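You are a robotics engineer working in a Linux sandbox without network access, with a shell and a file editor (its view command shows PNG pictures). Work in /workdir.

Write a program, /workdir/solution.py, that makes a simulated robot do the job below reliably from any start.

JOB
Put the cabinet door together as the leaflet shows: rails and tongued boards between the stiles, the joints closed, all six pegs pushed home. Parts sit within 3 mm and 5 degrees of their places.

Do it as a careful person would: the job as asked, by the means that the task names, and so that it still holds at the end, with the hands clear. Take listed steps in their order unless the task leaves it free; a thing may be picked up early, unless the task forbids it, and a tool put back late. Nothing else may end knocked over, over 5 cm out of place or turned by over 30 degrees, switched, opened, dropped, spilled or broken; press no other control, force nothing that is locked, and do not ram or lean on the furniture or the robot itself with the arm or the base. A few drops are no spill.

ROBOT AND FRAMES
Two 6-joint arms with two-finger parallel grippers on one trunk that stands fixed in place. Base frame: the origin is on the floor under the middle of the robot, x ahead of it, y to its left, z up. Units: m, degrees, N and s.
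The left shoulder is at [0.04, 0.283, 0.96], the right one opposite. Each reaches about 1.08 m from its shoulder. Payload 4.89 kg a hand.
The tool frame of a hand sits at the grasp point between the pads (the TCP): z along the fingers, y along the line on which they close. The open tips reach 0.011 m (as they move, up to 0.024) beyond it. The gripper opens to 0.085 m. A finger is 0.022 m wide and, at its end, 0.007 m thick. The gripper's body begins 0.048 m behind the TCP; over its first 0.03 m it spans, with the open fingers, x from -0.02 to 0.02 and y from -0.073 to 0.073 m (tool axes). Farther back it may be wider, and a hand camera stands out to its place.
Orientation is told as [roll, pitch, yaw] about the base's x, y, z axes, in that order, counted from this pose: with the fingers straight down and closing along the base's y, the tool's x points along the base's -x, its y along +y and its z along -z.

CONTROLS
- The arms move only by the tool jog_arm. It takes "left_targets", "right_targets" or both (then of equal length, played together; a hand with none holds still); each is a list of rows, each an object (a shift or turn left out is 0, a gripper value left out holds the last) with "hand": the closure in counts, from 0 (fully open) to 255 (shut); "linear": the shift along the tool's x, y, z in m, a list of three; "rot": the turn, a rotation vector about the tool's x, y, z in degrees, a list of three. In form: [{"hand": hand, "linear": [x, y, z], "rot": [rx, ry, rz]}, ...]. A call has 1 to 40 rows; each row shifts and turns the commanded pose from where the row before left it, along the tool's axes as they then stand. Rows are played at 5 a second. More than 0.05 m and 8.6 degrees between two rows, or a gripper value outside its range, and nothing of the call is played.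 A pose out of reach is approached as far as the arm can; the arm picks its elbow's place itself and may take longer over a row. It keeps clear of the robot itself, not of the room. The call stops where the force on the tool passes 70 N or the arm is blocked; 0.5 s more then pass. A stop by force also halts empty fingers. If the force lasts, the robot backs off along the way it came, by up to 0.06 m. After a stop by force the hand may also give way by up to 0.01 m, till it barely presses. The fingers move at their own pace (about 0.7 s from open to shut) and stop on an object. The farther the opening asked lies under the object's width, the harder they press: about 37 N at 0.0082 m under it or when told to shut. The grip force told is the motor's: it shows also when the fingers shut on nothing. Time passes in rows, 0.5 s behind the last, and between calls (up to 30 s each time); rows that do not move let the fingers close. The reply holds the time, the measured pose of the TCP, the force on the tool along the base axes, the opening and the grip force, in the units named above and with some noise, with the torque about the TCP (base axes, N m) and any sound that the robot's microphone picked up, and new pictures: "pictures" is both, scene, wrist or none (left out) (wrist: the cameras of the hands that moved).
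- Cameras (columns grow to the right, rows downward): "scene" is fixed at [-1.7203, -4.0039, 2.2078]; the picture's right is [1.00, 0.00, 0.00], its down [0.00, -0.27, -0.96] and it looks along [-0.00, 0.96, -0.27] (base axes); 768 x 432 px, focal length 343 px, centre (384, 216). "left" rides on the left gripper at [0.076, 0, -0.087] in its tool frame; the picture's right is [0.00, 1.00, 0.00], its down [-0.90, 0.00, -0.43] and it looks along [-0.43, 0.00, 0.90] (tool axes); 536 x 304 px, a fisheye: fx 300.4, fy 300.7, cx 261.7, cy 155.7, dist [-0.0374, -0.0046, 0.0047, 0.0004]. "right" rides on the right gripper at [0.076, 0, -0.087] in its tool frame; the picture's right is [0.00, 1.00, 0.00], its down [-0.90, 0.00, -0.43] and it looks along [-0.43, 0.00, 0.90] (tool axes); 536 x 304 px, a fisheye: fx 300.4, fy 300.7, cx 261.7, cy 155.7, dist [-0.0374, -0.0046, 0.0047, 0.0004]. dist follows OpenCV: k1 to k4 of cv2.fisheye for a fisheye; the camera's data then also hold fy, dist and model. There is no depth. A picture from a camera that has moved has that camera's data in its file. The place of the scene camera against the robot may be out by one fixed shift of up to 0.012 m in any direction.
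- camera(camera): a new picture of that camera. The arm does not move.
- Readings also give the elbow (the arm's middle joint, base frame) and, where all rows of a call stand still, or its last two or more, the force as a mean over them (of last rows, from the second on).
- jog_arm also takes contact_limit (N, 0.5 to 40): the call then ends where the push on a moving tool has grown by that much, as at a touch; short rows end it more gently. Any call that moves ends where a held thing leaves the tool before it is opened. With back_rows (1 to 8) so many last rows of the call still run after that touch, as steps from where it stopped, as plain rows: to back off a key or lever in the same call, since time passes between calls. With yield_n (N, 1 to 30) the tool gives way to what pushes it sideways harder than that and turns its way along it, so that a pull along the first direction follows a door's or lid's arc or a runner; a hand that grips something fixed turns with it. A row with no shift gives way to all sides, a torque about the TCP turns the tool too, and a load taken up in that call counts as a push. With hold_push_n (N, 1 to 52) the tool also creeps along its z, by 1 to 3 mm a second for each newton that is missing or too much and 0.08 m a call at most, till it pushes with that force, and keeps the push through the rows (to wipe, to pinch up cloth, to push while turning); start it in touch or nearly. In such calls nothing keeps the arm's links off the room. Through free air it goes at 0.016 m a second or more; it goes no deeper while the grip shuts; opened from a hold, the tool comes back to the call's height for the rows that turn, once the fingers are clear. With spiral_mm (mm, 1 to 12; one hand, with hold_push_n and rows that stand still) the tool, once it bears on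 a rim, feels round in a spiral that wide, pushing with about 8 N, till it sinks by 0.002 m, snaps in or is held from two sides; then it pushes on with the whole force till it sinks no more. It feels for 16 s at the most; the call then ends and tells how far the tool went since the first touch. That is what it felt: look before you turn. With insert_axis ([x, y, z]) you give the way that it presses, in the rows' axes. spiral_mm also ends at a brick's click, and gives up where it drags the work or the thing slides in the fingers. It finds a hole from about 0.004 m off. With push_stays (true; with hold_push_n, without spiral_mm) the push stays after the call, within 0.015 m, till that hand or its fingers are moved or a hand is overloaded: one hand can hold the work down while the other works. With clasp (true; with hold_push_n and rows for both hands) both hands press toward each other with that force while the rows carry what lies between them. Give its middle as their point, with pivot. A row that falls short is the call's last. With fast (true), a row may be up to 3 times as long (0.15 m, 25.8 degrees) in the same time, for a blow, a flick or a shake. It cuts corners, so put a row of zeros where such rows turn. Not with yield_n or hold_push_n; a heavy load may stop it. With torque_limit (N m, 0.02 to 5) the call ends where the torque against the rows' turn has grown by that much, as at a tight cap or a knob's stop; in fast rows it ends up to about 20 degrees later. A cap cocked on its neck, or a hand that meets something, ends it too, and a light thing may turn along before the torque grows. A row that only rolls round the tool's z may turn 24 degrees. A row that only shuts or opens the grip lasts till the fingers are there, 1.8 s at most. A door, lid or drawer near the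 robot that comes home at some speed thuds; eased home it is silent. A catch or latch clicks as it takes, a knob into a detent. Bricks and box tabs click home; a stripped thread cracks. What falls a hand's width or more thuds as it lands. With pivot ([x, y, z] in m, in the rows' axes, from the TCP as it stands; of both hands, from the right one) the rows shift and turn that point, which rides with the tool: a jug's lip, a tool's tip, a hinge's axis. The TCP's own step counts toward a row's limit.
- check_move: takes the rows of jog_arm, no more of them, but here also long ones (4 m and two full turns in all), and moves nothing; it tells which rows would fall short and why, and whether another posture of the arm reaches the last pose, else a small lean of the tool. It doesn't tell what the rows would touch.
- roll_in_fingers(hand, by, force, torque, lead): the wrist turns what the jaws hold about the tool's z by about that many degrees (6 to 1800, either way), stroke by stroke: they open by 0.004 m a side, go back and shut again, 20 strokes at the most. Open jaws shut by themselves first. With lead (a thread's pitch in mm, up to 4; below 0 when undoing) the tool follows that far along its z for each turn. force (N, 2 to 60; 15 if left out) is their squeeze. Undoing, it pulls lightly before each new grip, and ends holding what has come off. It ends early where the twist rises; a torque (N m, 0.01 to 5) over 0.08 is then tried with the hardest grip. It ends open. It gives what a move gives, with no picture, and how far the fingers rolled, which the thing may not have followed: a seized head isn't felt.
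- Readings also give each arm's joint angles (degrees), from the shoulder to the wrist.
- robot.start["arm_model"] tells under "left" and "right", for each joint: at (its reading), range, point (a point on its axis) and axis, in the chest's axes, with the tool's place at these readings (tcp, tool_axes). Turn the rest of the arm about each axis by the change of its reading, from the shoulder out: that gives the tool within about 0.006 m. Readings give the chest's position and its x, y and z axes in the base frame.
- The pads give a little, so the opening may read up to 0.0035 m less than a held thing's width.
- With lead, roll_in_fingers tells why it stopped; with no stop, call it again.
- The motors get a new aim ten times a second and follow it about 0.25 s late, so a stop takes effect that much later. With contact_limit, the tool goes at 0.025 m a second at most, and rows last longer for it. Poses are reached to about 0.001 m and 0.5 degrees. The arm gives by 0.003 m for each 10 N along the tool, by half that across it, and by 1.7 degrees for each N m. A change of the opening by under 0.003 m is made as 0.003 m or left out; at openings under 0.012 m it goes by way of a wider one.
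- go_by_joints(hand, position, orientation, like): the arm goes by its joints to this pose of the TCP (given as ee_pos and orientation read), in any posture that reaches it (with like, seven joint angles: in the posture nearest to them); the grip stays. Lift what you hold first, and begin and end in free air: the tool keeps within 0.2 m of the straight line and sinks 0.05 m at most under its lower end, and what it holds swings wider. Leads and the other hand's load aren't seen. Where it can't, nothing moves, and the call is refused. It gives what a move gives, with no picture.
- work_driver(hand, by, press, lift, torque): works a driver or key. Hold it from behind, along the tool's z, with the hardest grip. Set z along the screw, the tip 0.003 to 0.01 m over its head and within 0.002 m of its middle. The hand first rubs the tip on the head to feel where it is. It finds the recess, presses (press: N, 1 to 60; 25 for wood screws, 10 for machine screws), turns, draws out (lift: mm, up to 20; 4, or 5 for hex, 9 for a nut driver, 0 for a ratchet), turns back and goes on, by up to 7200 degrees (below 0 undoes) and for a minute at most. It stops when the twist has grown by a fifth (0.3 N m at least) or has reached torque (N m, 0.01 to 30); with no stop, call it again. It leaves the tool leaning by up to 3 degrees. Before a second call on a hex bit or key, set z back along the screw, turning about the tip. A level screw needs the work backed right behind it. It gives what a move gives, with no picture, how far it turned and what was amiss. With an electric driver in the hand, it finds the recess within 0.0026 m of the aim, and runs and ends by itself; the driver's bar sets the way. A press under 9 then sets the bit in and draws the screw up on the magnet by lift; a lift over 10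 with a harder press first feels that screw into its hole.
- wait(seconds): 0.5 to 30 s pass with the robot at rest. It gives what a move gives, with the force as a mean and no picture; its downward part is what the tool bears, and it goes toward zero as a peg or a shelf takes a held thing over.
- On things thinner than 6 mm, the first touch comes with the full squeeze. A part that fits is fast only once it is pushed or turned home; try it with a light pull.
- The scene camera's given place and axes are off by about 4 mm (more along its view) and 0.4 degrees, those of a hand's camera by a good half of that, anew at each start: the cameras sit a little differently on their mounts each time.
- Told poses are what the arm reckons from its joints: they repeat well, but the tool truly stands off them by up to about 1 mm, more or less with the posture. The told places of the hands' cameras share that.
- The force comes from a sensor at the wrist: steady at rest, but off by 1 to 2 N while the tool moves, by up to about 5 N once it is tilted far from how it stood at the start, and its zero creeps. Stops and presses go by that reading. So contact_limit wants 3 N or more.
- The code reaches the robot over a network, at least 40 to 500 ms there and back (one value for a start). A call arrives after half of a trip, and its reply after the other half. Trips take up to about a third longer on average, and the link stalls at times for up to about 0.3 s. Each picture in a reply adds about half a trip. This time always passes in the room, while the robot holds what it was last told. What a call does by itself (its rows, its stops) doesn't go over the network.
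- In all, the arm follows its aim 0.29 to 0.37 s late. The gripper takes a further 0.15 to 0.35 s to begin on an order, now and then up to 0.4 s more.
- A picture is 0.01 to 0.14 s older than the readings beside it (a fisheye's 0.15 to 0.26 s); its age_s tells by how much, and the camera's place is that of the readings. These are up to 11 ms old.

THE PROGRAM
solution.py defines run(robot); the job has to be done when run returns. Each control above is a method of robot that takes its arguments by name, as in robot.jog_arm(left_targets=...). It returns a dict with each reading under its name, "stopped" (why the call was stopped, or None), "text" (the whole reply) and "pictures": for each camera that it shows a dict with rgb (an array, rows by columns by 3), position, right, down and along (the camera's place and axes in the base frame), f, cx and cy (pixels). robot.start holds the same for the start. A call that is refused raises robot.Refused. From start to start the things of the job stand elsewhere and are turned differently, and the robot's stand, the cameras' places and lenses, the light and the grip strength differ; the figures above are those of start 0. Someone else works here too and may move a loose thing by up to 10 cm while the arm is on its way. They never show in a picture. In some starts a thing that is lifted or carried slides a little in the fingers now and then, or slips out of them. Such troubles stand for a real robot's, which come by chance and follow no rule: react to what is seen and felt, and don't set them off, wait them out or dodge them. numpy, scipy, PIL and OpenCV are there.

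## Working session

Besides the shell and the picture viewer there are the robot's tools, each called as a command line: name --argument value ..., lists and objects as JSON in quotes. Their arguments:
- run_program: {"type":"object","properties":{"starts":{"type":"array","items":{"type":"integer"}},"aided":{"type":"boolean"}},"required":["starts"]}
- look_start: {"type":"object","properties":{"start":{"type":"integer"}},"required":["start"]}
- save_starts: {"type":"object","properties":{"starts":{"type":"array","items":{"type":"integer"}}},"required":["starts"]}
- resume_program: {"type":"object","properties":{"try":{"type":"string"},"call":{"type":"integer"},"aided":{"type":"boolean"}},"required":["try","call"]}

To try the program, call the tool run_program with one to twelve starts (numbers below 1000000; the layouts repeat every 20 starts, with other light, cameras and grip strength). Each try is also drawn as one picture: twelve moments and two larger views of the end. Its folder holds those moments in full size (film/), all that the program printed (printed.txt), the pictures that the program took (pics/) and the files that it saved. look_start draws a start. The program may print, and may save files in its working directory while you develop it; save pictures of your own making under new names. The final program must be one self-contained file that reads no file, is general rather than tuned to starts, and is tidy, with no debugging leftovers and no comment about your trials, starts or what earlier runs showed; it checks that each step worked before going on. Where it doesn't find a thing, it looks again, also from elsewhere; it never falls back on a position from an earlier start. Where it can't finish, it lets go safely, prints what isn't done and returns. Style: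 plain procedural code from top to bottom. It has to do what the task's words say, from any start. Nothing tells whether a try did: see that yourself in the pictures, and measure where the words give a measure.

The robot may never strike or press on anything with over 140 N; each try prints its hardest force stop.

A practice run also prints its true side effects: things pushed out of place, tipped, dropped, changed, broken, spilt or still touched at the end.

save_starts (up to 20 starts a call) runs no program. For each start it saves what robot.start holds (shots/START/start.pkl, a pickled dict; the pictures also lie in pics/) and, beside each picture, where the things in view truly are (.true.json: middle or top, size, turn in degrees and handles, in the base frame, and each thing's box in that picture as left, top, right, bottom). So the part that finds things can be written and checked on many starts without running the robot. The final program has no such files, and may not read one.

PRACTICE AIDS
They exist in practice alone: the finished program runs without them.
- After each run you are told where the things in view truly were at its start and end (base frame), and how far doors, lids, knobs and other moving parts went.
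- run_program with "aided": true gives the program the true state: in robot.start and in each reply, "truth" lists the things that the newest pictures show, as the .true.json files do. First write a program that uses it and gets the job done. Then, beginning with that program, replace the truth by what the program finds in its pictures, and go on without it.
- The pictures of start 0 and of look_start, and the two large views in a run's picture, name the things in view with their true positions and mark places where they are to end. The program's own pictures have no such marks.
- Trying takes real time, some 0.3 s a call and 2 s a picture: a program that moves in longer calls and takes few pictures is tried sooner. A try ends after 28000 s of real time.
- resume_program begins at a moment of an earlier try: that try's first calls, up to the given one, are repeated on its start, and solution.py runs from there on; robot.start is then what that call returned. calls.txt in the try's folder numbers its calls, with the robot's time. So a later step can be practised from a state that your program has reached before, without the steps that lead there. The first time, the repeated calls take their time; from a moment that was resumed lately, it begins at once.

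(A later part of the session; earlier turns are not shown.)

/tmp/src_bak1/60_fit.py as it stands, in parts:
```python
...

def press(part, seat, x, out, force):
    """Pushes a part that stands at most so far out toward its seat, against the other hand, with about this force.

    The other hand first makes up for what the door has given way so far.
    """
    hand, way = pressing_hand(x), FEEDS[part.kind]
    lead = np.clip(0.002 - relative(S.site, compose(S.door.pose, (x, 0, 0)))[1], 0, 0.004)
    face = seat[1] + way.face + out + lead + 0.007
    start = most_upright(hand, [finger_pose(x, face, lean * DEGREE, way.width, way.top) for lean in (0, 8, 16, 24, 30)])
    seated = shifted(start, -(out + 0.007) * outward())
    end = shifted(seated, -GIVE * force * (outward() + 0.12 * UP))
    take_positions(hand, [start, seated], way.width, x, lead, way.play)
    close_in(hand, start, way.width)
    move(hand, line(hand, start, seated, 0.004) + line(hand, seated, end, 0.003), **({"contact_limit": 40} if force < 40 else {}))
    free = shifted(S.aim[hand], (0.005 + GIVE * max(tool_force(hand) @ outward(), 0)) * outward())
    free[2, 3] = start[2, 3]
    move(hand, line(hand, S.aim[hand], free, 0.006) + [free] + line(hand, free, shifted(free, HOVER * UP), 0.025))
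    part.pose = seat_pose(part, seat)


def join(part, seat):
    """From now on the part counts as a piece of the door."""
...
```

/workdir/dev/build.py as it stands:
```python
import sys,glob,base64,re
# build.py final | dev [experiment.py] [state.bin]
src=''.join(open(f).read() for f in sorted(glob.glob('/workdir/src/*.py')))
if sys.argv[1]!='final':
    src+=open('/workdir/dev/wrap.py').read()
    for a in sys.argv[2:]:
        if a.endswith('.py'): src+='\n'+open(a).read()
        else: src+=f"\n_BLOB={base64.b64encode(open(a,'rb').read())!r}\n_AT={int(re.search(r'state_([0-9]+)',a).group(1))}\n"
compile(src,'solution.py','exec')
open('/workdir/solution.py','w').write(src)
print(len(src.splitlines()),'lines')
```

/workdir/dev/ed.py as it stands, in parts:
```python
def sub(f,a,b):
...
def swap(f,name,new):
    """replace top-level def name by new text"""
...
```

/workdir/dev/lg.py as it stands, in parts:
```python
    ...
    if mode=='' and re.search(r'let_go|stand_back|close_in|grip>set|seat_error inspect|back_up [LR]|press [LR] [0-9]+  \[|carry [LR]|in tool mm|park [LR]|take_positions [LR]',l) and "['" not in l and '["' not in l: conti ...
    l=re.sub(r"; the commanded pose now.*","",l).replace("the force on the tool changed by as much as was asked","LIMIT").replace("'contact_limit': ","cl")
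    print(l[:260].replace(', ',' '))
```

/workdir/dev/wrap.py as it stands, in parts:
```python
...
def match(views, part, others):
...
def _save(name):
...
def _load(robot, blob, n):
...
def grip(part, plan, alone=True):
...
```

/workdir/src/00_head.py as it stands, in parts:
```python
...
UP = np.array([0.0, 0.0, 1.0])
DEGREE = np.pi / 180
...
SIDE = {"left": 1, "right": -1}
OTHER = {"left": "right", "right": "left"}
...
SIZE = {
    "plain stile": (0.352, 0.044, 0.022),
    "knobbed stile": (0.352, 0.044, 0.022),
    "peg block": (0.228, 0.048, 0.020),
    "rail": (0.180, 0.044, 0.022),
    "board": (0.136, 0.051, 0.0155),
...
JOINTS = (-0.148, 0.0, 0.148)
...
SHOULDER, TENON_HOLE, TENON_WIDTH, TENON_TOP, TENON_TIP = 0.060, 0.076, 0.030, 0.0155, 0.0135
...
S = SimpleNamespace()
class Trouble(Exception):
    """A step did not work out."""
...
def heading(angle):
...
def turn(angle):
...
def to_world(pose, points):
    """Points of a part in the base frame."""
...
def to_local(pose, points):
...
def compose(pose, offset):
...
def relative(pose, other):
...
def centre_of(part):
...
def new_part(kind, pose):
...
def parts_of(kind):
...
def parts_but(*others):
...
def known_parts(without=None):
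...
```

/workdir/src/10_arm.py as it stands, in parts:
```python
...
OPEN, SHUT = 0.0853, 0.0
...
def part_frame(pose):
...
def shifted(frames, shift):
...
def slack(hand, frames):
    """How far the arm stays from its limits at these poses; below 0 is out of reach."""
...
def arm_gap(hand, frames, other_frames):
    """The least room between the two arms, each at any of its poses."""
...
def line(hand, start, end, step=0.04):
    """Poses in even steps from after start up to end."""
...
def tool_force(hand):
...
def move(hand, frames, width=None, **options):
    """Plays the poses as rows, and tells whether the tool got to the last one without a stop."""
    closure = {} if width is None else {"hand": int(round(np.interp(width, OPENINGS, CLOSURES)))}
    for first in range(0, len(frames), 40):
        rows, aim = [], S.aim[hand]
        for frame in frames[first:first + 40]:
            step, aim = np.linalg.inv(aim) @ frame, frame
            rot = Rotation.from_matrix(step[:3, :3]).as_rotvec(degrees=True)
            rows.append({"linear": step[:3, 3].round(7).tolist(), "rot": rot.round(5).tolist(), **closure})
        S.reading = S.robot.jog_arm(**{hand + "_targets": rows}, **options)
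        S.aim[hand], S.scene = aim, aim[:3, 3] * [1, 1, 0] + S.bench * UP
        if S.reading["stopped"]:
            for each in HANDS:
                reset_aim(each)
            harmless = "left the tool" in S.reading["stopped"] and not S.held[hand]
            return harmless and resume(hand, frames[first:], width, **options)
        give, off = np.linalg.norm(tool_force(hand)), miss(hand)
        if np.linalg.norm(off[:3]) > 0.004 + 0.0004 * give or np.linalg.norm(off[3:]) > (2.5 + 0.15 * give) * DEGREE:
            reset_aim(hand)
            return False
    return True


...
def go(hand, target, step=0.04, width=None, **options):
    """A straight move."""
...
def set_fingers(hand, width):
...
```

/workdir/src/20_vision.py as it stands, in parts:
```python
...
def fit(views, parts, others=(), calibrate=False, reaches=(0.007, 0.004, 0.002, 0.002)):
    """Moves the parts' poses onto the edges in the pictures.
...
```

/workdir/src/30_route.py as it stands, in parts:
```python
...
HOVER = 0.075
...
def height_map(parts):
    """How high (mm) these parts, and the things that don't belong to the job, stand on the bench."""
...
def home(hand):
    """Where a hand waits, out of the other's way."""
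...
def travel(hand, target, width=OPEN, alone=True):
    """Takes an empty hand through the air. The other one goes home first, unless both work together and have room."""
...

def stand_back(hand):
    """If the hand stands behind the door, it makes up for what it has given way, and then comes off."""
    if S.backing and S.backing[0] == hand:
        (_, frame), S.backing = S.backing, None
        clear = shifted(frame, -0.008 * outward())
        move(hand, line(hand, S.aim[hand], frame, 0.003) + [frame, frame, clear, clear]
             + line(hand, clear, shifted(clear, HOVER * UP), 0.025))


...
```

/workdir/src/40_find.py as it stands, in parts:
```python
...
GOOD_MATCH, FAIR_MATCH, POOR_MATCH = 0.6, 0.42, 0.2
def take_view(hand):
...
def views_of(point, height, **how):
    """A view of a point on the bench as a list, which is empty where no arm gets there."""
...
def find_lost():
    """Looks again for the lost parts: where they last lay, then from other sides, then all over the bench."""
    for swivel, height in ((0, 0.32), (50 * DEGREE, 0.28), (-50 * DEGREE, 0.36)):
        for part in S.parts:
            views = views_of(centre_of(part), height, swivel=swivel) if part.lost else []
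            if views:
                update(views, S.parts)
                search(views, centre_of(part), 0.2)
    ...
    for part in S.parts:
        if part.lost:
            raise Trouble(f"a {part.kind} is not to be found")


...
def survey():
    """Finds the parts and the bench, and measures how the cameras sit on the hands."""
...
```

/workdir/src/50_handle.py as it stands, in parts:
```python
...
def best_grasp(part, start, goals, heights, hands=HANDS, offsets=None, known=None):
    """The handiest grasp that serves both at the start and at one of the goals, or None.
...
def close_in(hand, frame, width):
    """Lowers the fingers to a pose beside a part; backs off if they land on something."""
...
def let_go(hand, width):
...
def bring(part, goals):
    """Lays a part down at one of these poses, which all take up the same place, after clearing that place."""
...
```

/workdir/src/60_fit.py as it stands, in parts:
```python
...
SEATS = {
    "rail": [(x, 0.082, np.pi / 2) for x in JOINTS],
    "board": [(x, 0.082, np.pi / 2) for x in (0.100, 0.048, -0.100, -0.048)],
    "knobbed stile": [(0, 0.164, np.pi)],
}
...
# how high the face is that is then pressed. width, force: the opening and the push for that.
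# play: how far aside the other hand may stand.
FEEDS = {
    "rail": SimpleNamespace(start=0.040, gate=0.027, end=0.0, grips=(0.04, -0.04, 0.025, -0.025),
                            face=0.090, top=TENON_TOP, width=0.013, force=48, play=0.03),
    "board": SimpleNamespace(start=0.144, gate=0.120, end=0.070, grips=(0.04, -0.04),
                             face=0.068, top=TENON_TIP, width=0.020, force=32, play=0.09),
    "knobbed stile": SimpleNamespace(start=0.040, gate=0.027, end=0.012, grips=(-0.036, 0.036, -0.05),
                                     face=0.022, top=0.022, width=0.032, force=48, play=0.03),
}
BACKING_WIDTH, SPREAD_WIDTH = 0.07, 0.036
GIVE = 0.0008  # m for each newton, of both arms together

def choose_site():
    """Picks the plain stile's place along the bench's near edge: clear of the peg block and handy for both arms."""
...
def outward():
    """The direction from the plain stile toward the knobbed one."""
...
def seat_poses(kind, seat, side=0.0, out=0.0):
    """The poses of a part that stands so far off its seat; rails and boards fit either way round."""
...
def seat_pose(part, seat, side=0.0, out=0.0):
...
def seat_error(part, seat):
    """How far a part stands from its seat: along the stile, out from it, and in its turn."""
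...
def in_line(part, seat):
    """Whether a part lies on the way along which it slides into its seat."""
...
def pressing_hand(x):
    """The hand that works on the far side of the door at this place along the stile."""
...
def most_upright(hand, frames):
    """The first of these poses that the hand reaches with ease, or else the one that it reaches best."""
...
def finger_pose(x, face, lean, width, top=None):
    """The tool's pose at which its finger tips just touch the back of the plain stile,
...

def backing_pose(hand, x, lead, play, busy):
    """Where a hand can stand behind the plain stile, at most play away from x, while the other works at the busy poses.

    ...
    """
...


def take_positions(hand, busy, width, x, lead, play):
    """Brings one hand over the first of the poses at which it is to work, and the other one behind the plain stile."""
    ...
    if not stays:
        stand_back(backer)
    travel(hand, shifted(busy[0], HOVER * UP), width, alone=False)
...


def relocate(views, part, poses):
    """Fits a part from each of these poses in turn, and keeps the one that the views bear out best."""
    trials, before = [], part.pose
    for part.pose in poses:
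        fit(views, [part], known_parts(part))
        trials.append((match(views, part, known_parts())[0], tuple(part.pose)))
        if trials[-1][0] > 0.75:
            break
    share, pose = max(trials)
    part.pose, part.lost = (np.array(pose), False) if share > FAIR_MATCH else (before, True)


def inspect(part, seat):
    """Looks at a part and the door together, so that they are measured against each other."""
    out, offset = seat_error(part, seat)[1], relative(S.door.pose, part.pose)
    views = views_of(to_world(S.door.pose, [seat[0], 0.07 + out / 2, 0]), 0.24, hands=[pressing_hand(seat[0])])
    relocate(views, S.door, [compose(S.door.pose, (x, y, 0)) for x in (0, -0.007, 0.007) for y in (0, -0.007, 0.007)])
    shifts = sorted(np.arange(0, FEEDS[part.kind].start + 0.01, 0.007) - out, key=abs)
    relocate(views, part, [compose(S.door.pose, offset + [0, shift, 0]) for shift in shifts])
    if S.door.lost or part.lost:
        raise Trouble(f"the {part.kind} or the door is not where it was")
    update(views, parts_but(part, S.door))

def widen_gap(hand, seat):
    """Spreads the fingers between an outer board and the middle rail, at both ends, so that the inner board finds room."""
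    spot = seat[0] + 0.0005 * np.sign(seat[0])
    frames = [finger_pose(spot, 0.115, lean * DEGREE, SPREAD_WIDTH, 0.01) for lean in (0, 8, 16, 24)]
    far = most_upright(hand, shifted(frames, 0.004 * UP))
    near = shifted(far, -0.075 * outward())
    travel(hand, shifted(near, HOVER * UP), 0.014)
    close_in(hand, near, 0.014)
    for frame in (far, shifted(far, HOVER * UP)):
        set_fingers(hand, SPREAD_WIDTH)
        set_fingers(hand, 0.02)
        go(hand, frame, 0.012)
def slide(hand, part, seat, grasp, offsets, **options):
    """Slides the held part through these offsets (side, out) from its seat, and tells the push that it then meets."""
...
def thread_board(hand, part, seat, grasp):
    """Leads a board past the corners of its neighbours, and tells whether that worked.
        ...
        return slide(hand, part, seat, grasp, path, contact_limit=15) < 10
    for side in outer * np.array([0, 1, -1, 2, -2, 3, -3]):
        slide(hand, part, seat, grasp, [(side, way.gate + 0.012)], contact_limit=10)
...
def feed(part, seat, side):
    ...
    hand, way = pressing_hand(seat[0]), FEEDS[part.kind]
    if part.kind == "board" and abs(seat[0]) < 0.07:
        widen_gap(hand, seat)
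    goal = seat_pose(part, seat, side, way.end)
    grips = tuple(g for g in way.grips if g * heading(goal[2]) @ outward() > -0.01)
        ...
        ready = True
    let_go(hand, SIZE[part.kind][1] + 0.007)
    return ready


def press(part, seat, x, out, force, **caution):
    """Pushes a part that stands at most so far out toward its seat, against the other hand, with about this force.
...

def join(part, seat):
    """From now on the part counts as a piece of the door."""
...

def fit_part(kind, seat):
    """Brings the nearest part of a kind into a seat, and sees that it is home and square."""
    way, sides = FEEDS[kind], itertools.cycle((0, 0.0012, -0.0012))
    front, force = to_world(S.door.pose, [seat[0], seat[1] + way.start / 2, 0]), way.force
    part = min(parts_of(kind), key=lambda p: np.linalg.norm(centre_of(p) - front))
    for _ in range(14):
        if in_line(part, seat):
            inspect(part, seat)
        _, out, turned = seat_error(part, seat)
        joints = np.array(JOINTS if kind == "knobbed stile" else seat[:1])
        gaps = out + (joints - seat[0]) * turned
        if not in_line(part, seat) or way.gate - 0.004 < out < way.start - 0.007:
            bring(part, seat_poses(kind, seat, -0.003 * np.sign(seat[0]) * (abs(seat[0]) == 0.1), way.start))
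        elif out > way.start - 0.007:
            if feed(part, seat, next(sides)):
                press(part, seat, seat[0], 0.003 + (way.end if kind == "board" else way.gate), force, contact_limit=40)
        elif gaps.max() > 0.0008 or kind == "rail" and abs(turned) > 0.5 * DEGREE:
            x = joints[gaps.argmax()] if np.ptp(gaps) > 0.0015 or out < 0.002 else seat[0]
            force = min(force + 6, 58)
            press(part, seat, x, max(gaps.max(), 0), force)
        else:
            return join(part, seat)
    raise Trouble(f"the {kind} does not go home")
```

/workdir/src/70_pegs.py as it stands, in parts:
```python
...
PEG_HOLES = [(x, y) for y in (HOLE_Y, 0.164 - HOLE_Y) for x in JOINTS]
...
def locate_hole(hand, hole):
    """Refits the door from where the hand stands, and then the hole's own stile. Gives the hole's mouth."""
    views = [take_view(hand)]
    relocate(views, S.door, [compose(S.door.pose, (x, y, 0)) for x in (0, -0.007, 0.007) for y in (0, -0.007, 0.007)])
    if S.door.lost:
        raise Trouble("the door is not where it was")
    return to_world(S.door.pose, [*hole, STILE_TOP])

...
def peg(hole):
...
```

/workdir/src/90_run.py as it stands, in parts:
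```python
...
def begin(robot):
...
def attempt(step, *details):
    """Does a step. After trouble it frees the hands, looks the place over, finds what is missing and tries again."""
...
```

View /tmp/o.png

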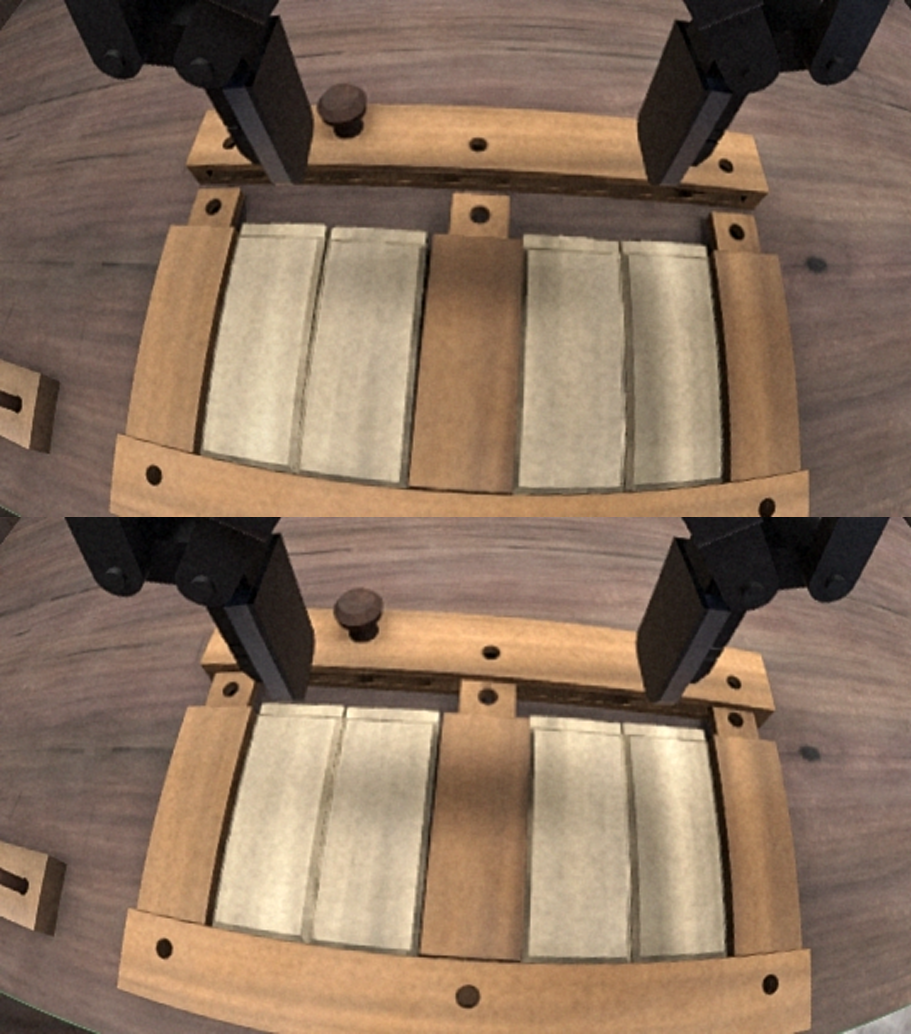

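```bash
cd /workdir && cat > /tmp/e.py <<'E'
exec(open('dev/ed.py').read())
J='src/60_fit.py'
swap(J,'widen_gap','''def widen_gap(hand, seat):
    """Spreads the fingers between an outer board and the middle rail, at both ends, so that the inner board finds room."""
    frames = [finger_pose(seat[0] + 0.0005 * np.sign(seat[0]), 0.115, lean * DEGREE, SPREAD_WIDTH, 0.01) for lean in (0, 8, 16, 24)]
    far = most_upright(hand, shifted(frames, 0.004 * UP))
    near = shifted(far, -0.07 * outward())
    travel(hand, shifted(near, HOVER * UP), 0.014)
    close_in(hand, near, 0.014)
    for width, onward in ((SPREAD_WIDTH - 0.0015, far), (SPREAD_WIDTH, shifted(far, HOVER * UP))):
        set_fingers(hand, width)
        set_fingers(hand, 0.02)
        go(hand, onward, 0.012)''')
sub(J,'BACKING_WIDTH, SPREAD_WIDTH = 0.07, 0.036','BACKING_WIDTH, SPREAD_WIDTH = 0.07, 0.035')
sub(J,'''    if part.kind == "board" and abs(seat[0]) < 0.07:
        widen_gap(hand, seat)
    goal =''','''    goal =''')
sub(J,'''    let_go(hand, SIZE[part.kind][1] + 0.007)
    return ready
''','''    if not ready and seat_error(part, seat)[1] > way.gate - 0.014:
        slide(hand, part, seat, grasp, [(seat_error(part, seat)[0], way.start)], contact_limit=15)
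    let_go(hand, SIZE[part.kind][1] + 0.007)
    if not ready and seat_error(part, seat)[1] > way.gate and abs(seat[0]) < 0.07:
        widen_gap(hand, seat)
    return ready
''')
sub(J,'np.array([0, 1, -1, 2, -2, 3, -3])','np.array([0, 0.9, -0.9, 1.8, -1.8])')
swap(J,'relocate','''def relocate(views, part, poses):
    """Fits a part from where it should be, then from other poses, and keeps the one that the views bear out best."""
    trials, before = [], part.pose
    for part.pose in poses:
        fit(views, [part], known_parts(part))
        share = match(views, part, known_parts())[0]
        if share > (GOOD_MATCH if trials else FAIR_MATCH):
            trials.append((share, tuple(part.pose)))
        trials.append((0, tuple(before)))
        if share > 0.75:
            break
    share, pose = max(trials)
    part.pose, part.lost = np.array(pose), share == 0


def relocate_door(views):
    relocate(views, S.door, [compose(S.door.pose, (x, y, 0)) for x in (0, -0.007, 0.007) for y in (0, -0.007, 0.007)])
    if S.door.lost:
        raise Trouble("the door is not where it was")''')
sub(J,'''    relocate(views, S.door, [compose(S.door.pose, (x, y, 0)) for x in (0, -0.007, 0.007) for y in (0, -0.007, 0.007)])
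    shifts =''','''    relocate_door(views)
    shifts =''')
sub(J,'''    if S.door.lost or part.lost:
        raise Trouble(f"the {part.kind} or the door is not where it was")''','''    if part.lost:
        raise Trouble(f"the {part.kind} is not where it was")''')
sub(J,'''def join(part, seat):''','''def square_rails():
    """Presses again on any rail whose free tenon has been pushed aside."""
    for _ in range(5):
        views = views_of(to_world(S.door.pose, [0, 0.075, 0]), 0.24)
        relocate_door(views)
        stile = new_part("plain stile", S.door.pose)
        rails = [new_part("rail", compose(S.door.pose, seat)) for seat in SEATS["rail"]]
        fit(views, [stile], rails, reaches=(0.003, 0.002, 0.002))
        fit(views, rails, [stile], reaches=(0.005, 0.004, 0.003, 0.002))
        errors = [relative(stile.pose, rail.pose) - seat for rail, seat in zip(rails, SEATS["rail"])]
        offsets = [side - TENON_HOLE * turned for side, _, turned in errors]
        worst = np.abs(offsets).argmax()
        if abs(offsets[worst]) < 0.0012:
            return
        press(rails[worst], SEATS["rail"][worst], JOINTS[worst] + offsets[worst], 0.001, 52)


def join(part, seat):''')
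P='src/70_pegs.py'
sub(P,'''    views = [take_view(hand)]
    relocate(views, S.door, [compose(S.door.pose, (x, y, 0)) for x in (0, -0.007, 0.007) for y in (0, -0.007, 0.007)])
    if S.door.lost:
        raise Trouble("the door is not where it was")
''','''    relocate_door([take_view(hand)])
''')
A='src/10_arm.py'
sub(A,'''        S.reading = S.robot.jog_arm(**{hand + "_targets": rows}, **options)
        S.aim[hand], S.scene''','''        S.reading = S.robot.jog_arm(**{hand + "_targets": rows}, **options)
        drift = 0.004 + 0.02 * np.linalg.norm((aim - S.aim[hand])[:3, 3])
        S.aim[hand], S.scene''')
sub(A,'> 0.004 + 0.0004 * give or','> drift + 0.0004 * give or')
E
python3 /tmp/e.py; cat > dev/e1.py <<'E'
def _main(robot):
    if "_BLOB" in globals(): _load(robot,_BLOB,_AT)
    else:
        begin(robot); survey(); choose_site(); _save("survey")
        attempt(lay_stile); _save("stile")
    while S.steps:
        attempt(fit_part,*S.steps[0]); k,seat=S.steps.pop(0)
        if abs(seat[0])==0.048: attempt(square_rails)
        _save(k.split()[0])
    if "_PEGS" in globals():
        for hole in PEG_HOLES: peg(hole); _save("peg")
E
python3 dev/build.py dev dev/e1.py runs/024_start1/state_0281_board.bin
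```

```text
1766 lines
```

resume_program --try "024_start1" --call 281 --aided true

```text
start 1: the program ran to its end; ended at 1436 s after 291 calls; force stops 3, the hardest at 74 N; side effects: none; picture: runs/025_start1/film.png
truly, at the start (base frame, m): plain door stile middle [0.877, -0.043, 0.751], turned 119.0 degrees; knobbed door stile middle [0.685, -0.029, 0.764], turned -83.0 degrees; door rail middle [0.878, 0.207, 0.751], turned -103.0 degrees; door rail middle [0.929, 0.312, 0.751], turned -91.0 degrees; door rail middle [0.93, 0.392, 0.751], turned -83.0 degrees; tongued board middle [0.709, -0.27, 0.749], turned -91.0 degrees; tongued board middle [0.747, -0.396, 0.749], turned -69.0 degrees; tongued board middle [0.895, -0.263, 0.749], turned -96.0 degrees; tongued board middle [0.957, -0.389, 0.749], turned -61.0 degrees; door peg middle [0.701, 0.434, 0.768], turned -93.0 degrees; door peg middle [0.699, 0.396, 0.768], turned -93.0 degrees; door peg middle [0.697, 0.358, 0.768], turned -93.0 degrees; door peg middle [0.695, 0.32, 0.768], turned -93.0 degrees; door peg middle [0.693, 0.282, 0.768], turned -93.0 degrees; door peg middle [0.691, 0.244, 0.768], turned -93.0 degrees; peg block middle [0.696, 0.339, 0.75], turned -93.0 degrees
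truly, at the end (base frame, m): plain door stile middle [0.655, -0.025, 0.751], turned 84.0 degrees; knobbed door stile middle [0.818, -0.042, 0.764], turned 84.0 degrees; door rail middle [0.752, 0.114, 0.751], turned -96.0 degrees; door rail middle [0.736, -0.033, 0.751], turned -96.0 degrees; door rail middle [0.721, -0.181, 0.751], turned -96.0 degrees; tongued board middle [0.731, -0.081, 0.749], turned -96.0 degrees; tongued board middle [0.747, 0.066, 0.749], turned -96.0 degrees; tongued board middle [0.726, -0.132, 0.749], turned -96.0 degrees; tongued board middle [0.741, 0.014, 0.749], turned -96.0 degrees; door peg middle [0.701, 0.434, 0.768], turned -93.0 degrees; door peg middle [0.699, 0.396, 0.768], turned -93.0 degrees; door peg middle [0.697, 0.358, 0.768], turned -93.0 degrees; door peg middle [0.695, 0.32, 0.768], turned -93.0 degrees; door peg middle [0.693, 0.282, 0.768], turned -93.0 degrees; door peg middle [0.691, 0.244, 0.768], turned -93.0 degrees; peg block middle [0.696, 0.339, 0.75], turned -93.0 degrees
calls 572 real 929
```

```bash
cd /workdir && grep -E "TROUBLE|saved|seat_error|tenons|LAID|weak|widen_gap>close|>press [LR] ([0-9]+ \{|[0-9]+ .*oF)|slide" runs/025_start1/log.txt | sed "s/seat_error fit_part//; s/attempt>//; s/fit_part>//; s/; the commanded.*//; s/'contact_limit': //; s/the force on the tool changed by as much as was asked/LIMIT/" | tr -d ',' | cut -c1-200
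```

```text
      board 0.048 side 197.7 out -20.7 turn 1.20
     tenons 0.3/-0.3 0.1/0.2 -0.1/0.1 door [ 1.9  7.8 -2.9]
      board 0.048 side 1.2 out 144.2 turn -0.25
307 t=758 feed>thread_board>slide R 4 {10} [0.9083 -0.0818 0.7668] [0.0 -8.2 -3.0] F [-1.1 -0.1 3.2] w 0.0511 g43  
308 t=760 feed>thread_board>slide R 6  [0.8865 -0.0809 0.7669] [0.0 -8.2 -3.0] F [0.4 0.4 1.5] w 0.0511 g43  
309 t=763 feed>thread_board>slide R 10 {15} [0.8456 -0.0789 0.7668] [0.0 -8.1 -3.0] F [-0.1 -0.1 -0.2] w 0.0511 g43  
316 t=782 press R 26 {40} [0.8065 -0.0782 0.7718] [0.1 -9.6 -3.0] F [26.0 -2.0 0.7] w 0.0205  ('oF' [-22.6 3.4 3.3] 0.7616) 
317 t=785 press R 4  [0.802 -0.0784 0.7727] [0.1 -10.5 -3.0] F [40.6 -3.1 2.2] w 0.0205  ('oF' [-35.2 4.9 7.4] 0.7621) 
     tenons 0.2/-0.2 -0.1/0.1 0.1/0.1 door [ 2.6  8.4 -2.9]
      board 0.048 side 0.0 out -0.2 turn 0.17
     tenons 0.2/0.1 0.0/0.0 -0.2/0.1 door [ 2.5  8.5 -2.9]
== saved board 325
      board -0.1 side 468.4 out 22.0 turn 23.90
     tenons 0.3/0.1 -0.4/-0.2 -0.7/-0.3 door [ 2.5  8.2 -2.9]
      board -0.1 side 2.8 out 144.2 turn -0.28
352 t=870 feed>thread_board>slide L 25 {15} [0.8533 0.069 0.7661] [0.1 -8.2 -2.3] F [2.7 1.1 3.1] w 0.0511 g43  
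363 t=901 press L 26 {40} [0.8125 0.0719 0.7721] [0.1 -9.3 -2.3] F [26.0 1.0 1.4] w 0.0205  ('oF' [-24.2 -0.3 2.0] 0.7622) 
364 t=903 press L 4  [0.8078 0.0724 0.7737] [0.1 -10.2 -2.2] F [40.0 1.1 3.1] w 0.0205  ('oF' [-35.5 -0.8 4.2] 0.7622) 
     tenons -0.0/0.0 0.1/0.2 -0.3/-0.2 door [ 2.5  8.  -3.1]
      board -0.1 side 1.1 out -0.2 turn -0.01
== saved board 370
      board -0.048 side 400.0 out 234.3 turn 31.47
     tenons 0.0/-0.2 0.0/0.3 -0.4/-0.3 door [ 2.1  7.9 -3.1]
      board -0.048 side -0.7 out 144.7 turn 0.24
398 t=986 feed>thread_board>slide L 4 {10} [0.9089 0.0139 0.7667] [0.1 -16.0 -2.9] F [1.2 1.1 0.6] w 0.0511 g43  
399 t=988 feed>thread_board>slide L 6  [0.8924 0.0157 0.7677] [0.0 -16.8 -2.0] F [18.8 -0.5 0.6] w 0.0511 g43 ('oF' [-15.7 0.9 1.9] 0.763) 
400 t=990 feed>thread_board>slide L 6 {10} [0.9087 0.015 0.7667] [0.1 -15.9 -3.0] F [-0.8 -0.1 2.9] w 0.0511 g43  
401 t=993 feed>thread_board>slide L 6  [0.8923 0.0166 0.7676] [0.1 -16.5 -3.7] F [17.6 -0.5 0.5] w 0.0511 g43 ('oF' [-15.8 -0.2 1.4] 0.763) 
402 t=995 feed>thread_board>slide L 6 {10} [0.9087 0.0132 0.7666] [0.1 -16.0 -3.1] F [-0.6 1.3 3.0] w 0.0511 g44  
403 t=997 feed>thread_board>slide L 6  [0.8924 0.0157 0.7677] [0.0 -16.6 -2.0] F [19.8 -0.5 0.4] w 0.0511 g43 ('oF' [-16.0 1.3 2.1] 0.7632) 
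404 t=1000 feed>thread_board>slide L 6 {10} [0.9089 0.0156 0.7665] [0.1 -15.9 -2.9] F [-1.0 0.2 4.1] w 0.0511 g43  
405 t=1002 feed>thread_board>slide L 6  [0.8924 0.0179 0.7676] [0.1 -16.5 -3.6] F [17.0 -1.3 0.7] w 0.0511 g43 ('oF' [-15.2 0.3 1.7] 0.7632) 
406 t=1004 feed>thread_board>slide L 6 {10} [0.9088 0.0124 0.7667] [0.1 -15.9 -3.1] F [0.2 1.0 0.8] w 0.0511 g43  
407 t=1006 feed>thread_board>slide L 6  [0.8926 0.0148 0.7677] [0.0 -16.6 -2.2] F [19.2 0.3 0.6] w 0.0511 g43 ('oF' [-15.3 0.8 1.9] 0.7629) 
408 t=1009 feed>slide L 9 {15} [0.9207 0.0134 0.7667] [0.1 -15.9 -3.1] F [0.7 1.0 0.7] w 0.0511 g42 ('oF' [-4.5 0.9 0.3] 0.7635) 
414 t=1024 feed>widen_gap>close_in>set_fingers L 1  [0.7176 0.0249 0.8457] [-0.2 0.0 -3.1] F [0.6 0.9 -0.1] w 0.0148   
415 t=1028 feed>widen_gap>close_in L 16 {7} [0.7165 0.025 0.7706] [-0.2 0.0 -3.1] F [0.4 1.0 0.4] w 0.0148   
     relocate weak plain stile 0.66 (-1.5 0.9 -0.5)
     tenons -1.5/0.0 1.9/0.5 0.1/-0.1 door [ 0.1  6.8 -3.8]
      board -0.048 side -0.3 out 142.2 turn 0.83
435 t=1071 feed>thread_board>slide L 3 {10} [0.9084 0.0132 0.7664] [-0.2 -15.9 -3.7] F [1.0 1.3 0.6] w 0.0511 g43  
436 t=1073 feed>thread_board>slide L 6  [0.887 0.0143 0.7665] [-0.2 -15.9 -3.7] F [1.3 1.0 0.5] w 0.0511 g43  
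437 t=1076 feed>thread_board>slide L 10 {15} [0.8476 0.0167 0.7664] [-0.2 -16.0 -3.6] F [1.2 1.4 0.8] w 0.0511 g43  
448 t=1106 press L 26 {40} [0.8097 0.0205 0.7703] [-0.3 -17.3 -3.3] F [24.8 0.4 2.2] w 0.0202  ('oF' [-21.5 0.3 2.7] 0.7638) 
449 t=1108 press L 4  [0.8045 0.0221 0.7709] [-0.3 -18.0 -2.9] F [37.7 0.1 1.9] w 0.0202  ('oF' [-33.7 0.4 3.4] 0.7638) 
450 t=1110 press L 10  [0.8277 0.0184 0.7699] [-0.2 -15.9 -3.6] F [0.8 1.0 0.8] w 0.0202  ('oF' [-3.9 0.3 1.2] 0.7633) ['stopped in row 7 (right hand): the held thing left the tool
     tenons -1.5/-0.1 1.1/0.1 -0.2/0.0 door [ 1.3  7.2 -3.9]
      board -0.048 side 0.0 out -0.6 turn 0.06
     tenons -1.4/0.3 1.1/0.2 -0.1/0.1 door [ 1.1  7.2 -3.9]
466 t=1153 square_rails>press R 9  [0.8332 -0.0353 0.7685] [0.0 -1.5 -4.0] F [24.9 -1.8 -2.2] w 0.0133  ('oF' [-21.1 2.0 3.5] 0.7621) 
467 t=1157 square_rails>press R 9  [0.8188 -0.0359 0.7701] [0.1 -3.4 -4.2] F [59.2 -4.0 -2.2] w 0.0133  ('oF' [-61.1 5.8 7.3] 0.7609) 
     tenons -1.3/0.4 0.2/-0.1 0.0/0.2 door [ 1.8  8.  -4.1]
481 t=1195 square_rails>press L 8  [0.8433 0.1181 0.768] [-0.1 -1.3 -3.5] F [26.1 0.6 -0.9] w 0.0137  ('oF' [-22.5 0.5 3.9] 0.7623) 
482 t=1199 square_rails>press L 9  [0.8289 0.1215 0.7709] [0.0 -3.3 -2.8] F [59.1 0.2 -2.3] w 0.0137  ('oF' [-58.3 1.3 4.5] 0.7604) 
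     tenons 0.0/-0.1 0.2/0.1 -0.1/0.2 door [ 1.2  6.4 -5.3]
== saved board 488
      knobbed stile 0 side 453.6 out 20.1 turn 95.04
     tenons 0.2/-0.0 0.1/0.2 -0.2/0.3 door [ 1.1  6.3 -5.3]
      knobbed stile 0 side -1.3 out 39.9 turn 0.03
514 t=1278 feed>slide R 9 {25} [0.8353 -0.0744 0.7653] [-0.4 0.0 83.5] F [15.6 1.2 -1.2] w 0.0439 g43 ('oF' [-11.7 1.4 2.9] 0.7635) 
525 t=1308 press R 16 {40} [0.8596 -0.0421 0.7716] [-0.1 -9.7 -5.4] F [0.4 -0.5 -1.6] w 0.0317  ('oF' [-3.8 1.6 2.5] 0.7631) ["stopped in row 14 (right hand): LIMIT
     tenons 0.2/-0.0 -0.1/0.0 -1.3/0.0 door [ 4.3  7.2 -5.6]
      knobbed stile 0 side -0.6 out 19.7 turn -0.04
538 t=1344 press R 13  [0.8554 -0.0465 0.7727] [0.0 -10.0 -6.0] F [55.4 -5.6 -1.0] w 0.0317  ('oF' [-47.9 5.8 8.2] 0.7623) 
     tenons 0.1/-0.0 0.5/-0.0 -0.8/0.0 door [ 3.2  7.  -6.1]
      knobbed stile 0 side -0.4 out 19.4 turn -0.05
552 t=1382 press R 13  [0.8548 -0.0483 0.7731] [0.0 -10.5 -6.5] F [54.5 -5.9 -1.0] w 0.0317  ('oF' [-47.5 6.9 8.0] 0.7629) ['stops so far: 1 the hardest at 72 N']
     tenons -0.1/0.0 0.1/0.0 -0.5/-0.0 door [ 3.7  4.9 -6.4]
      knobbed stile 0 side -0.3 out 8.6 turn 0.08
566 t=1420 press R 10  [0.8444 -0.0457 0.7677] [0.0 -1.4 -6.2] F [27.4 -3.6 -1.3] w 0.0317  ('oF' [-22.4 4.5 4.5] 0.7626) ['stops so far: 2 the hardest at 72 N']
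     tenons -0.0/0.0 0.2/0.0 0.2/0.0 door [ 4.8  4.2 -6.4]
      knobbed stile 0 side 0.4 out 0.0 turn -0.03
== saved knobbed 572
```

```bash
cd /workdir && cat > /tmp/e.py <<'E'
exec(open('dev/ed.py').read())
J='src/60_fit.py'
sub(J,'BACKING_WIDTH, SPREAD_WIDTH = 0.07, 0.035','BACKING_WIDTH, SPREAD_WIDTH = 0.07, 0.034')
sub(J,'SPREAD_WIDTH - 0.0015','SPREAD_WIDTH - 0.002')
sub(J,'GIVE = 0.0008 ','GIVE = 0.0007 ')
swap(J,'backing_pose','''def backing_pose(hand, x, offset, play, busy):
    """Where a hand can stand at the plain stile, at most play away from x, while the other works at the busy poses.

    The offset counts from the stile's back. If the hand stands well already, it stays.
    """
    busy, options = [*busy, *shifted(busy, HOVER * UP)], []
    for shift, lean in itertools.product(np.arange(0, play + 0.001, 0.015) * SIDE[hand], (27, 34, 20, 12, 41)):
        frame = shifted(finger_pose(np.clip(x - shift, -0.132, 0.132), -0.022, lean * DEGREE, BACKING_WIDTH), offset)
        frames = np.array([frame, shifted(frame, HOVER * UP - 0.008 * outward())])
        room = min(arm_gap(hand, frames, busy), slack(hand, frames).min(), 0.012)
        stays = bool(S.backing) and np.abs(frame - S.backing.frame).max() < 0.007 and room > 0.002
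        options.append((stays, room, frame))
    return max(options, key=lambda option: option[:2])[::2]''')
swap(J,'take_positions','''def take_positions(hand, busy, width, x, play, lead=-0.001, on_top=False):
    """Brings one hand over the first of the poses at which it is to work, and the other one to the plain stile.

    That one stands behind the stile and pushes it forward by lead, or else holds it down from above.
    """
    offset, retreat = (0.04 * outward() + 0.011 * UP, 0.015 * UP) if on_top else (lead * outward(), -(0.009 + lead) * outward())
    backer = OTHER[hand]
    stays, frame = backing_pose(backer, x, offset, play, busy)
    if not stays:
        stand_back(backer)
    travel(hand, shifted(busy[0], HOVER * UP), width, alone=False)
    if not S.backing:
        travel(backer, shifted(frame, retreat + HOVER * UP), BACKING_WIDTH, alone=False)
        close_in(backer, shifted(frame, retreat), BACKING_WIDTH)
    S.backing = SimpleNamespace(hand=backer, frame=frame, retreat=retreat)
    go(backer, frame, 0.004)''')
swap(J,'feed','''def take_for_sliding(part, seat, out, on_top=False):
    """Grips a part that is to slide until it stands so far out from its seat, with the other hand at the door."""
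    hand, way, goal = pressing_hand(seat[0]), FEEDS[part.kind], seat_pose(part, seat, 0, out)
    grips = tuple(g for g in way.grips if g * heading(goal[2]) @ outward() > -0.01)
    plan = best_grasp(part, part.pose, [goal], height_map(parts_but(part, S.door)), [hand], grips)
    if not plan:
        raise Trouble(f"no grasp to slide the {part.kind}")
    busy = [part_frame(pose) @ plan.grasp for pose in (part.pose, goal)]
    take_positions(hand, busy, OPEN, to_local(S.door.pose, busy[1][:3, 3])[0], way.play, on_top=on_top)
    door, plan.widths = S.door.pose, np.minimum(plan.widths, SIZE[part.kind][1] + 0.015)
    grasp = grip(part, plan, alone=False)
    S.door.pose = door
    return hand, grasp


def feed(part, seat, side):
    """Slides a part that lies in front of its seat toward it, and tells whether it is ready to be pressed home."""
    way, ready = FEEDS[part.kind], True
    hand, grasp = take_for_sliding(part, seat, way.end)
    if part.kind == "board":
        ready = thread_board(hand, part, seat, grasp)
    else:
        slide(hand, part, seat, shifted(grasp, -0.0008 * UP), [(side, way.start - 0.002), (side, way.end)], contact_limit=25)
    side, out, _ = seat_error(part, seat)
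    caught = not ready and out > way.gate - 0.014
    if caught:
        slide(hand, part, seat, grasp, [(side, way.start)], contact_limit=15)
    let_go(hand, SIZE[part.kind][1] + 0.007)
    if caught and abs(seat[0]) < 0.07:
        widen_gap(hand, seat)
    return ready


def draw_back(part, seat):
    """Pulls a part that has caught on its way in back to where it started."""
    start = FEEDS[part.kind].start
    hand, grasp = take_for_sliding(part, seat, start, on_top=True)
    slide(hand, part, seat, grasp, [(seat_error(part, seat)[0], start + 0.005), (0, start)])
    let_go(hand, SIZE[part.kind][1] + 0.007)''')
swap(J,'press','''def press(part, seat, x, out, force):
    """Pushes a part that stands at most so far out toward its seat, against the other hand, until the push has this force.

    The other hand first makes up for what the door has given way so far. A firm push also sets the part square.
    """
    hand, way = pressing_hand(x), FEEDS[part.kind]
    lead = np.clip(0.002 - relative(S.site, compose(S.door.pose, (x, 0, 0)))[1], 0, 0.004)
    face = seat[1] + way.face + out + lead + 0.007
    start = most_upright(hand, [finger_pose(x, face, lean * DEGREE, way.width, way.top) for lean in (0, 8, 16, 24, 30)])
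    take_positions(hand, [start, shifted(start, -(out + 0.007) * outward())], way.width, x, way.play, lead)
    close_in(hand, start, way.width)
    idle, push, depth, arrived = tool_force(hand), 0, 0, True
    while arrived and push < force - 4 and depth < out + 0.015 + GIVE * force:
        depth += min(GIVE * (force - push), 0.022)
        sag = 0.00011 * min(push + 12, force)
        arrived = go(hand, shifted(start, -depth * outward() - sag * UP), 0.0045)
        push = max((tool_force(hand) - idle) @ outward(), 0)
    free = shifted(S.aim[hand], (0.007 + GIVE * push) * outward())
    free[2, 3] = start[2, 3]
    move(hand, line(hand, S.aim[hand], free, 0.006) + [free] + line(hand, free, shifted(free, HOVER * UP), 0.025))
    part.pose = seat_pose(part, seat)''')
swap(J,'fit_part','''def fit_part(kind, seat):
    """Brings the nearest part of a kind into a seat, and sees that it is home and square.

    The knobbed stile has three joints, and is walked in by pressing on its ends in turn.
    """
    way, sides, force = FEEDS[kind], itertools.cycle((0, 0.0012, -0.0012)), 48
    front = to_world(S.door.pose, [seat[0], seat[1] + way.start / 2, 0])
    part = min(parts_of(kind), key=lambda p: np.linalg.norm(centre_of(p) - front))
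    for _ in range(20):
        if in_line(part, seat):
            inspect(part, seat)
        _, out, turned = seat_error(part, seat)
        joints = np.array(JOINTS[::2] if kind == "knobbed stile" else seat[:1])
        gaps = out + (joints - seat[0]) * turned
        if not in_line(part, seat):
            bring(part, seat_poses(kind, seat, -0.003 * np.sign(seat[0]) * (abs(seat[0]) == 0.1), way.start))
        elif out > way.start - 0.007:
            if feed(part, seat, next(sides)):
                press(part, seat, seat[0], 0.003 + (way.end if kind == "board" else way.gate), way.force)
        elif gaps.max() > way.gate - 0.002:
            draw_back(part, seat)
        elif gaps.max() > 0.0008 or kind == "rail" and abs(turned) > 0.5 * DEGREE:
            force = min(force + 2, 60)
            press(part, seat, joints[gaps.argmax()], max(gaps.max(), 0), force)
        else:
            return join(part, seat)
    raise Trouble(f"the {kind} does not go home")''')
sub(J,'width=0.013, force=48','width=0.013, force=52')
sub(J,'width=0.020, force=32','width=0.020, force=38')
sub(J,'width=0.032, force=48','width=0.032, force=32')
sub(J,'JOINTS[worst] + offsets[worst], 0.001, 52)','JOINTS[worst] + offsets[worst], 0.001, 56)')
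R='src/30_route.py'
swap(R,'stand_back','''def stand_back(hand):
    """If the hand stands at the door, it makes up for what it has given way, and then comes off."""
    if S.backing and S.backing.hand == hand:
        frame, clear, S.backing = S.backing.frame, shifted(S.backing.frame, S.backing.retreat), None
        move(hand, line(hand, S.aim[hand], frame, 0.003) + [frame, frame, clear, clear]
             + line(hand, clear, shifted(clear, HOVER * UP), 0.025))''')
E
python3 /tmp/e.py; python3 dev/build.py dev dev/e1.py runs/025_start1/state_0488_board.bin; cat > dev/sm.sh <<'E'
#!/bin/bash
# sm.sh run [extra-pattern]
grep -E "TROUBLE|saved|seat_error|LAID|weak|Error${2:+|$2}" runs/$1/log.txt | sed "s/seat_error fit_part//; s/attempt>//; s/fit_part>//; s/; the commanded.*//; s/'contact_limit': //; s/the force on the tool changed by as much as was asked/LIMIT/; s/stopped in row/stop/; s/the held thing left the tool/LEFT/" | tr -d ',' | cut -c1-${W:-200}
E
chmod +x dev/sm.sh
```

```text
1789 lines
```

resume_program --try "025_start1" --call 488 --aided true

```text
start 1: the program ran to its end; ended at 1562 s after 132 calls; force stops 0; side effects: none; picture: runs/026_start1/film.png
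truly, at the start (base frame, m): plain door stile middle [0.877, -0.043, 0.751], turned 119.0 degrees; knobbed door stile middle [0.685, -0.029, 0.764], turned -83.0 degrees; door rail middle [0.878, 0.207, 0.751], turned -103.0 degrees; door rail middle [0.929, 0.312, 0.751], turned -91.0 degrees; door rail middle [0.93, 0.392, 0.751], turned -83.0 degrees; tongued board middle [0.709, -0.27, 0.749], turned -91.0 degrees; tongued board middle [0.747, -0.396, 0.749], turned -69.0 degrees; tongued board middle [0.895, -0.263, 0.749], turned -96.0 degrees; tongued board middle [0.957, -0.389, 0.749], turned -61.0 degrees; door peg middle [0.701, 0.434, 0.768], turned -93.0 degrees; door peg middle [0.699, 0.396, 0.768], turned -93.0 degrees; door peg middle [0.697, 0.358, 0.768], turned -93.0 degrees; door peg middle [0.695, 0.32, 0.768], turned -93.0 degrees; door peg middle [0.693, 0.282, 0.768], turned -93.0 degrees; door peg middle [0.691, 0.244, 0.768], turned -93.0 degrees; peg block middle [0.696, 0.339, 0.75], turned -93.0 degrees
truly, at the end (base frame, m): plain door stile middle [0.663, -0.021, 0.751], turned 86.0 degrees; knobbed door stile middle [0.827, -0.031, 0.764], turned 86.0 degrees; door rail middle [0.754, 0.121, 0.751], turned -94.0 degrees; door rail middle [0.745, -0.026, 0.751], turned -93.0 degrees; door rail middle [0.735, -0.174, 0.751], turned -94.0 degrees; tongued board middle [0.741, -0.074, 0.749], turned -93.0 degrees; tongued board middle [0.751, 0.073, 0.749], turned -93.0 degrees; tongued board middle [0.738, -0.125, 0.749], turned -93.0 degrees; tongued board middle [0.748, 0.022, 0.749], turned -93.0 degrees; door peg middle [0.701, 0.434, 0.768], turned -93.0 degrees; door peg middle [0.699, 0.396, 0.768], turned -93.0 degrees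; door peg middle [0.697, 0.358, 0.768], turned -93.0 degrees; door peg middle [0.695, 0.32, 0.768], turned -93.0 degrees; door peg middle [0.693, 0.282, 0.768], turned -93.0 degrees; door peg middle [0.691, 0.244, 0.768], turned -93.0 degrees; peg block middle [0.696, 0.339, 0.75], turned -93.0 degrees
calls 620 real 484
```

```bash
cd /workdir; W=170 dev/sm.sh 026_start1 "tenons|>press [LR] [0-9]+ .*oF|slide"
```

```text
      knobbed stile 0 side 453.6 out 20.1 turn 95.04
     tenons 0.1/-0.0 0.1/0.1 -0.1/0.3 door [ 1.3  6.4 -5.3]
      knobbed stile 0 side -0.3 out 41.0 turn -0.09
514 t=1278 feed>slide R 9 {25} [0.8345 -0.0742 0.7658] [-0.8 -0.2 83.9] F [13.6 -0.4 -1.0] w 0.0439 g43 ('oF' [-9.2 1.9 2.3] 0.7632) 
525 t=1306 press R 5  [0.8712 -0.0409 0.7698] [0.1 -8.4 -5.3] F [9.6 -1.1 0.3] w 0.0317  ('oF' [-5.8 1.7 1.2] 0.7627) 
526 t=1309 press R 4  [0.8623 -0.0423 0.7704] [0.2 -9.1 -5.4] F [28.9 -3.0 1.3] w 0.0317  ('oF' [-24.4 6.0 4.8] 0.763) 
     tenons -0.0/0.0 0.5/-0.0 -0.6/-0.0 door [ 2.6  5.8 -5.3]
      knobbed stile 0 side -0.1 out 19.6 turn -0.05
540 t=1344 press L 5  [0.8749 0.1085 0.7675] [0.2 -0.9 -4.7] F [12.8 0.7 -0.3] w 0.0317  ('oF' [-11.9 -0.5 0.4] 0.7615) 
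541 t=1347 press L 5  [0.8579 0.1117 0.7676] [0.3 -1.5 -4.1] F [28.3 1.0 -1.1] w 0.0313  ('oF' [-24.7 -1.2 2.2] 0.7614) 
542 t=1349 press L 4  [0.8496 0.1142 0.7697] [0.2 -2.5 -3.8] F [52.3 1.3 -1.6] w 0.0313  ('oF' [-46.2 -1.2 6.6] 0.7612) 
     tenons -0.3/-0.0 0.1/0.0 -0.5/-3.1 door [ 3.2  6.  -5.4]
      knobbed stile 0 side -0.3 out 1.3 turn 0.07
556 t=1388 press R 5  [0.8381 -0.1902 0.7669] [0.1 -1.2 -5.4] F [23.7 -6.6 -2.6] w 0.0324  ('oF' [-21.8 6.4 3.5] 0.7622) 
557 t=1390 press R 5  [0.8281 -0.192 0.7682] [-0.1 -2.0 -5.9] F [50.6 -11.5 -1.1] w 0.032  ('oF' [-44.5 11.8 5.7] 0.7615) 
     tenons -0.4/0.0 0.3/-0.0 0.3/0.0 door [ 1.6  9.6 -4. ]
      knobbed stile 0 side 0.1 out 0.4 turn -0.45
570 t=1426 press L 5  [0.8608 0.1165 0.766] [0.3 -0.9 -3.2] F [21.9 1.0 -1.9] w 0.0317  ('oF' [-19.0 -1.5 1.9] 0.7613) 
571 t=1428 press L 5  [0.8493 0.1198 0.7687] [0.3 -2.3 -2.6] F [55.7 0.7 -1.3] w 0.0317  ('oF' [-49.9 -1.2 6.2] 0.7612) 
     tenons -0.4/-0.0 -0.1/0.0 0.3/-0.0 door [ 2.2  9.6 -4.5]
      knobbed stile 0 side -0.1 out 0.9 turn 0.23
585 t=1466 press R 5  [0.8438 -0.1857 0.7673] [0.0 -0.8 -4.7] F [20.3 -5.4 -2.8] w 0.032  ('oF' [-18.0 4.7 4.7] 0.7636) 
586 t=1468 press R 5  [0.8318 -0.1876 0.7688] [-0.1 -2.0 -5.2] F [51.8 -10.1 -3.1] w 0.032  ('oF' [-46.4 9.8 6.2] 0.7629) 
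     tenons -0.2/0.0 0.0/0.0 0.1/-0.0 door [ 2.2 12.1 -3.6]
      knobbed stile 0 side -0.1 out 0.6 turn -0.30
599 t=1505 press L 5  [0.8619 0.1168 0.7664] [0.2 -0.8 -2.8] F [23.0 2.1 -1.6] w 0.0317  ('oF' [-21.4 -1.3 3.4] 0.7621) 
600 t=1507 press L 5  [0.8503 0.12 0.7692] [0.4 -2.2 -2.3] F [56.3 0.5 -1.5] w 0.0317  ('oF' [-50.9 -1.1 5.7] 0.7615) 
     tenons -0.2/-0.0 0.2/0.0 0.1/-0.0 door [ 2.3 12.1 -4.2]
      knobbed stile 0 side -0.3 out 0.5 turn 0.18
614 t=1545 press R 5  [0.8427 -0.1843 0.767] [0.0 -0.8 -4.4] F [21.8 -3.4 -3.2] w 0.032  ('oF' [-20.3 5.2 4.0] 0.7632) 
615 t=1548 press R 5  [0.8311 -0.1863 0.7694] [-0.2 -2.2 -4.9] F [54.6 -8.9 -2.7] w 0.032  ('oF' [-48.7 9.0 7.1] 0.7628) 
     tenons -0.1/-0.0 0.2/-0.0 0.2/-0.0 door [ 1.4 12.  -3.8]
      knobbed stile 0 side -0.0 out 0.3 turn -0.13
== saved knobbed 620
```

```bash
cd /workdir && cat > /tmp/e.py <<'E'
exec(open('dev/ed.py').read())
J='src/60_fit.py'
sub(J,'sag = 0.00011 * min(push + 12, force)','sag = way.sag * min(push + 12, force)')
sub(J,'''# play: how far aside the other hand may stand.''','''# sag: how far the hand bears down for each newton, against riding up. play: how far aside the other hand may stand.''')
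sub(J,'width=0.013, force=52,','width=0.013, force=52, sag=0.00011,')
sub(J,'width=0.020, force=38,','width=0.020, force=38, sag=0.00011,')
sub(J,'width=0.032, force=32,','width=0.016, force=52, sag=0.00019,')
sub(J,'''            force = min(force + 2, 60)
            press(part, seat, joints[gaps.argmax()], max(gaps.max(), 0), force)''','''            at_end = kind == "knobbed stile" and (gaps.max() > 0.003 or not at_end)
            force = min(force + 2, 60)
            press(part, seat, 0.88 * joints[gaps.argmax()] if at_end else seat[0], max(gaps.max(), 0), force)''')
sub(J,'''    way, sides, force = FEEDS[kind], itertools.cycle((0, 0.0012, -0.0012)), 48''','''    way, sides, force, at_end = FEEDS[kind], itertools.cycle((0, 0.0012, -0.0012)), 48, False''')
sub(J,'is walked in by pressing on its ends in turn.','if a push on its middle is not enough, it is walked in end by end.')
E
python3 /tmp/e.py; echo "_PEGS=1" > /tmp/p.py; python3 dev/build.py dev dev/e1.py /tmp/p.py runs/025_start1/state_0488_board.bin
```

```text
1792 lines
```

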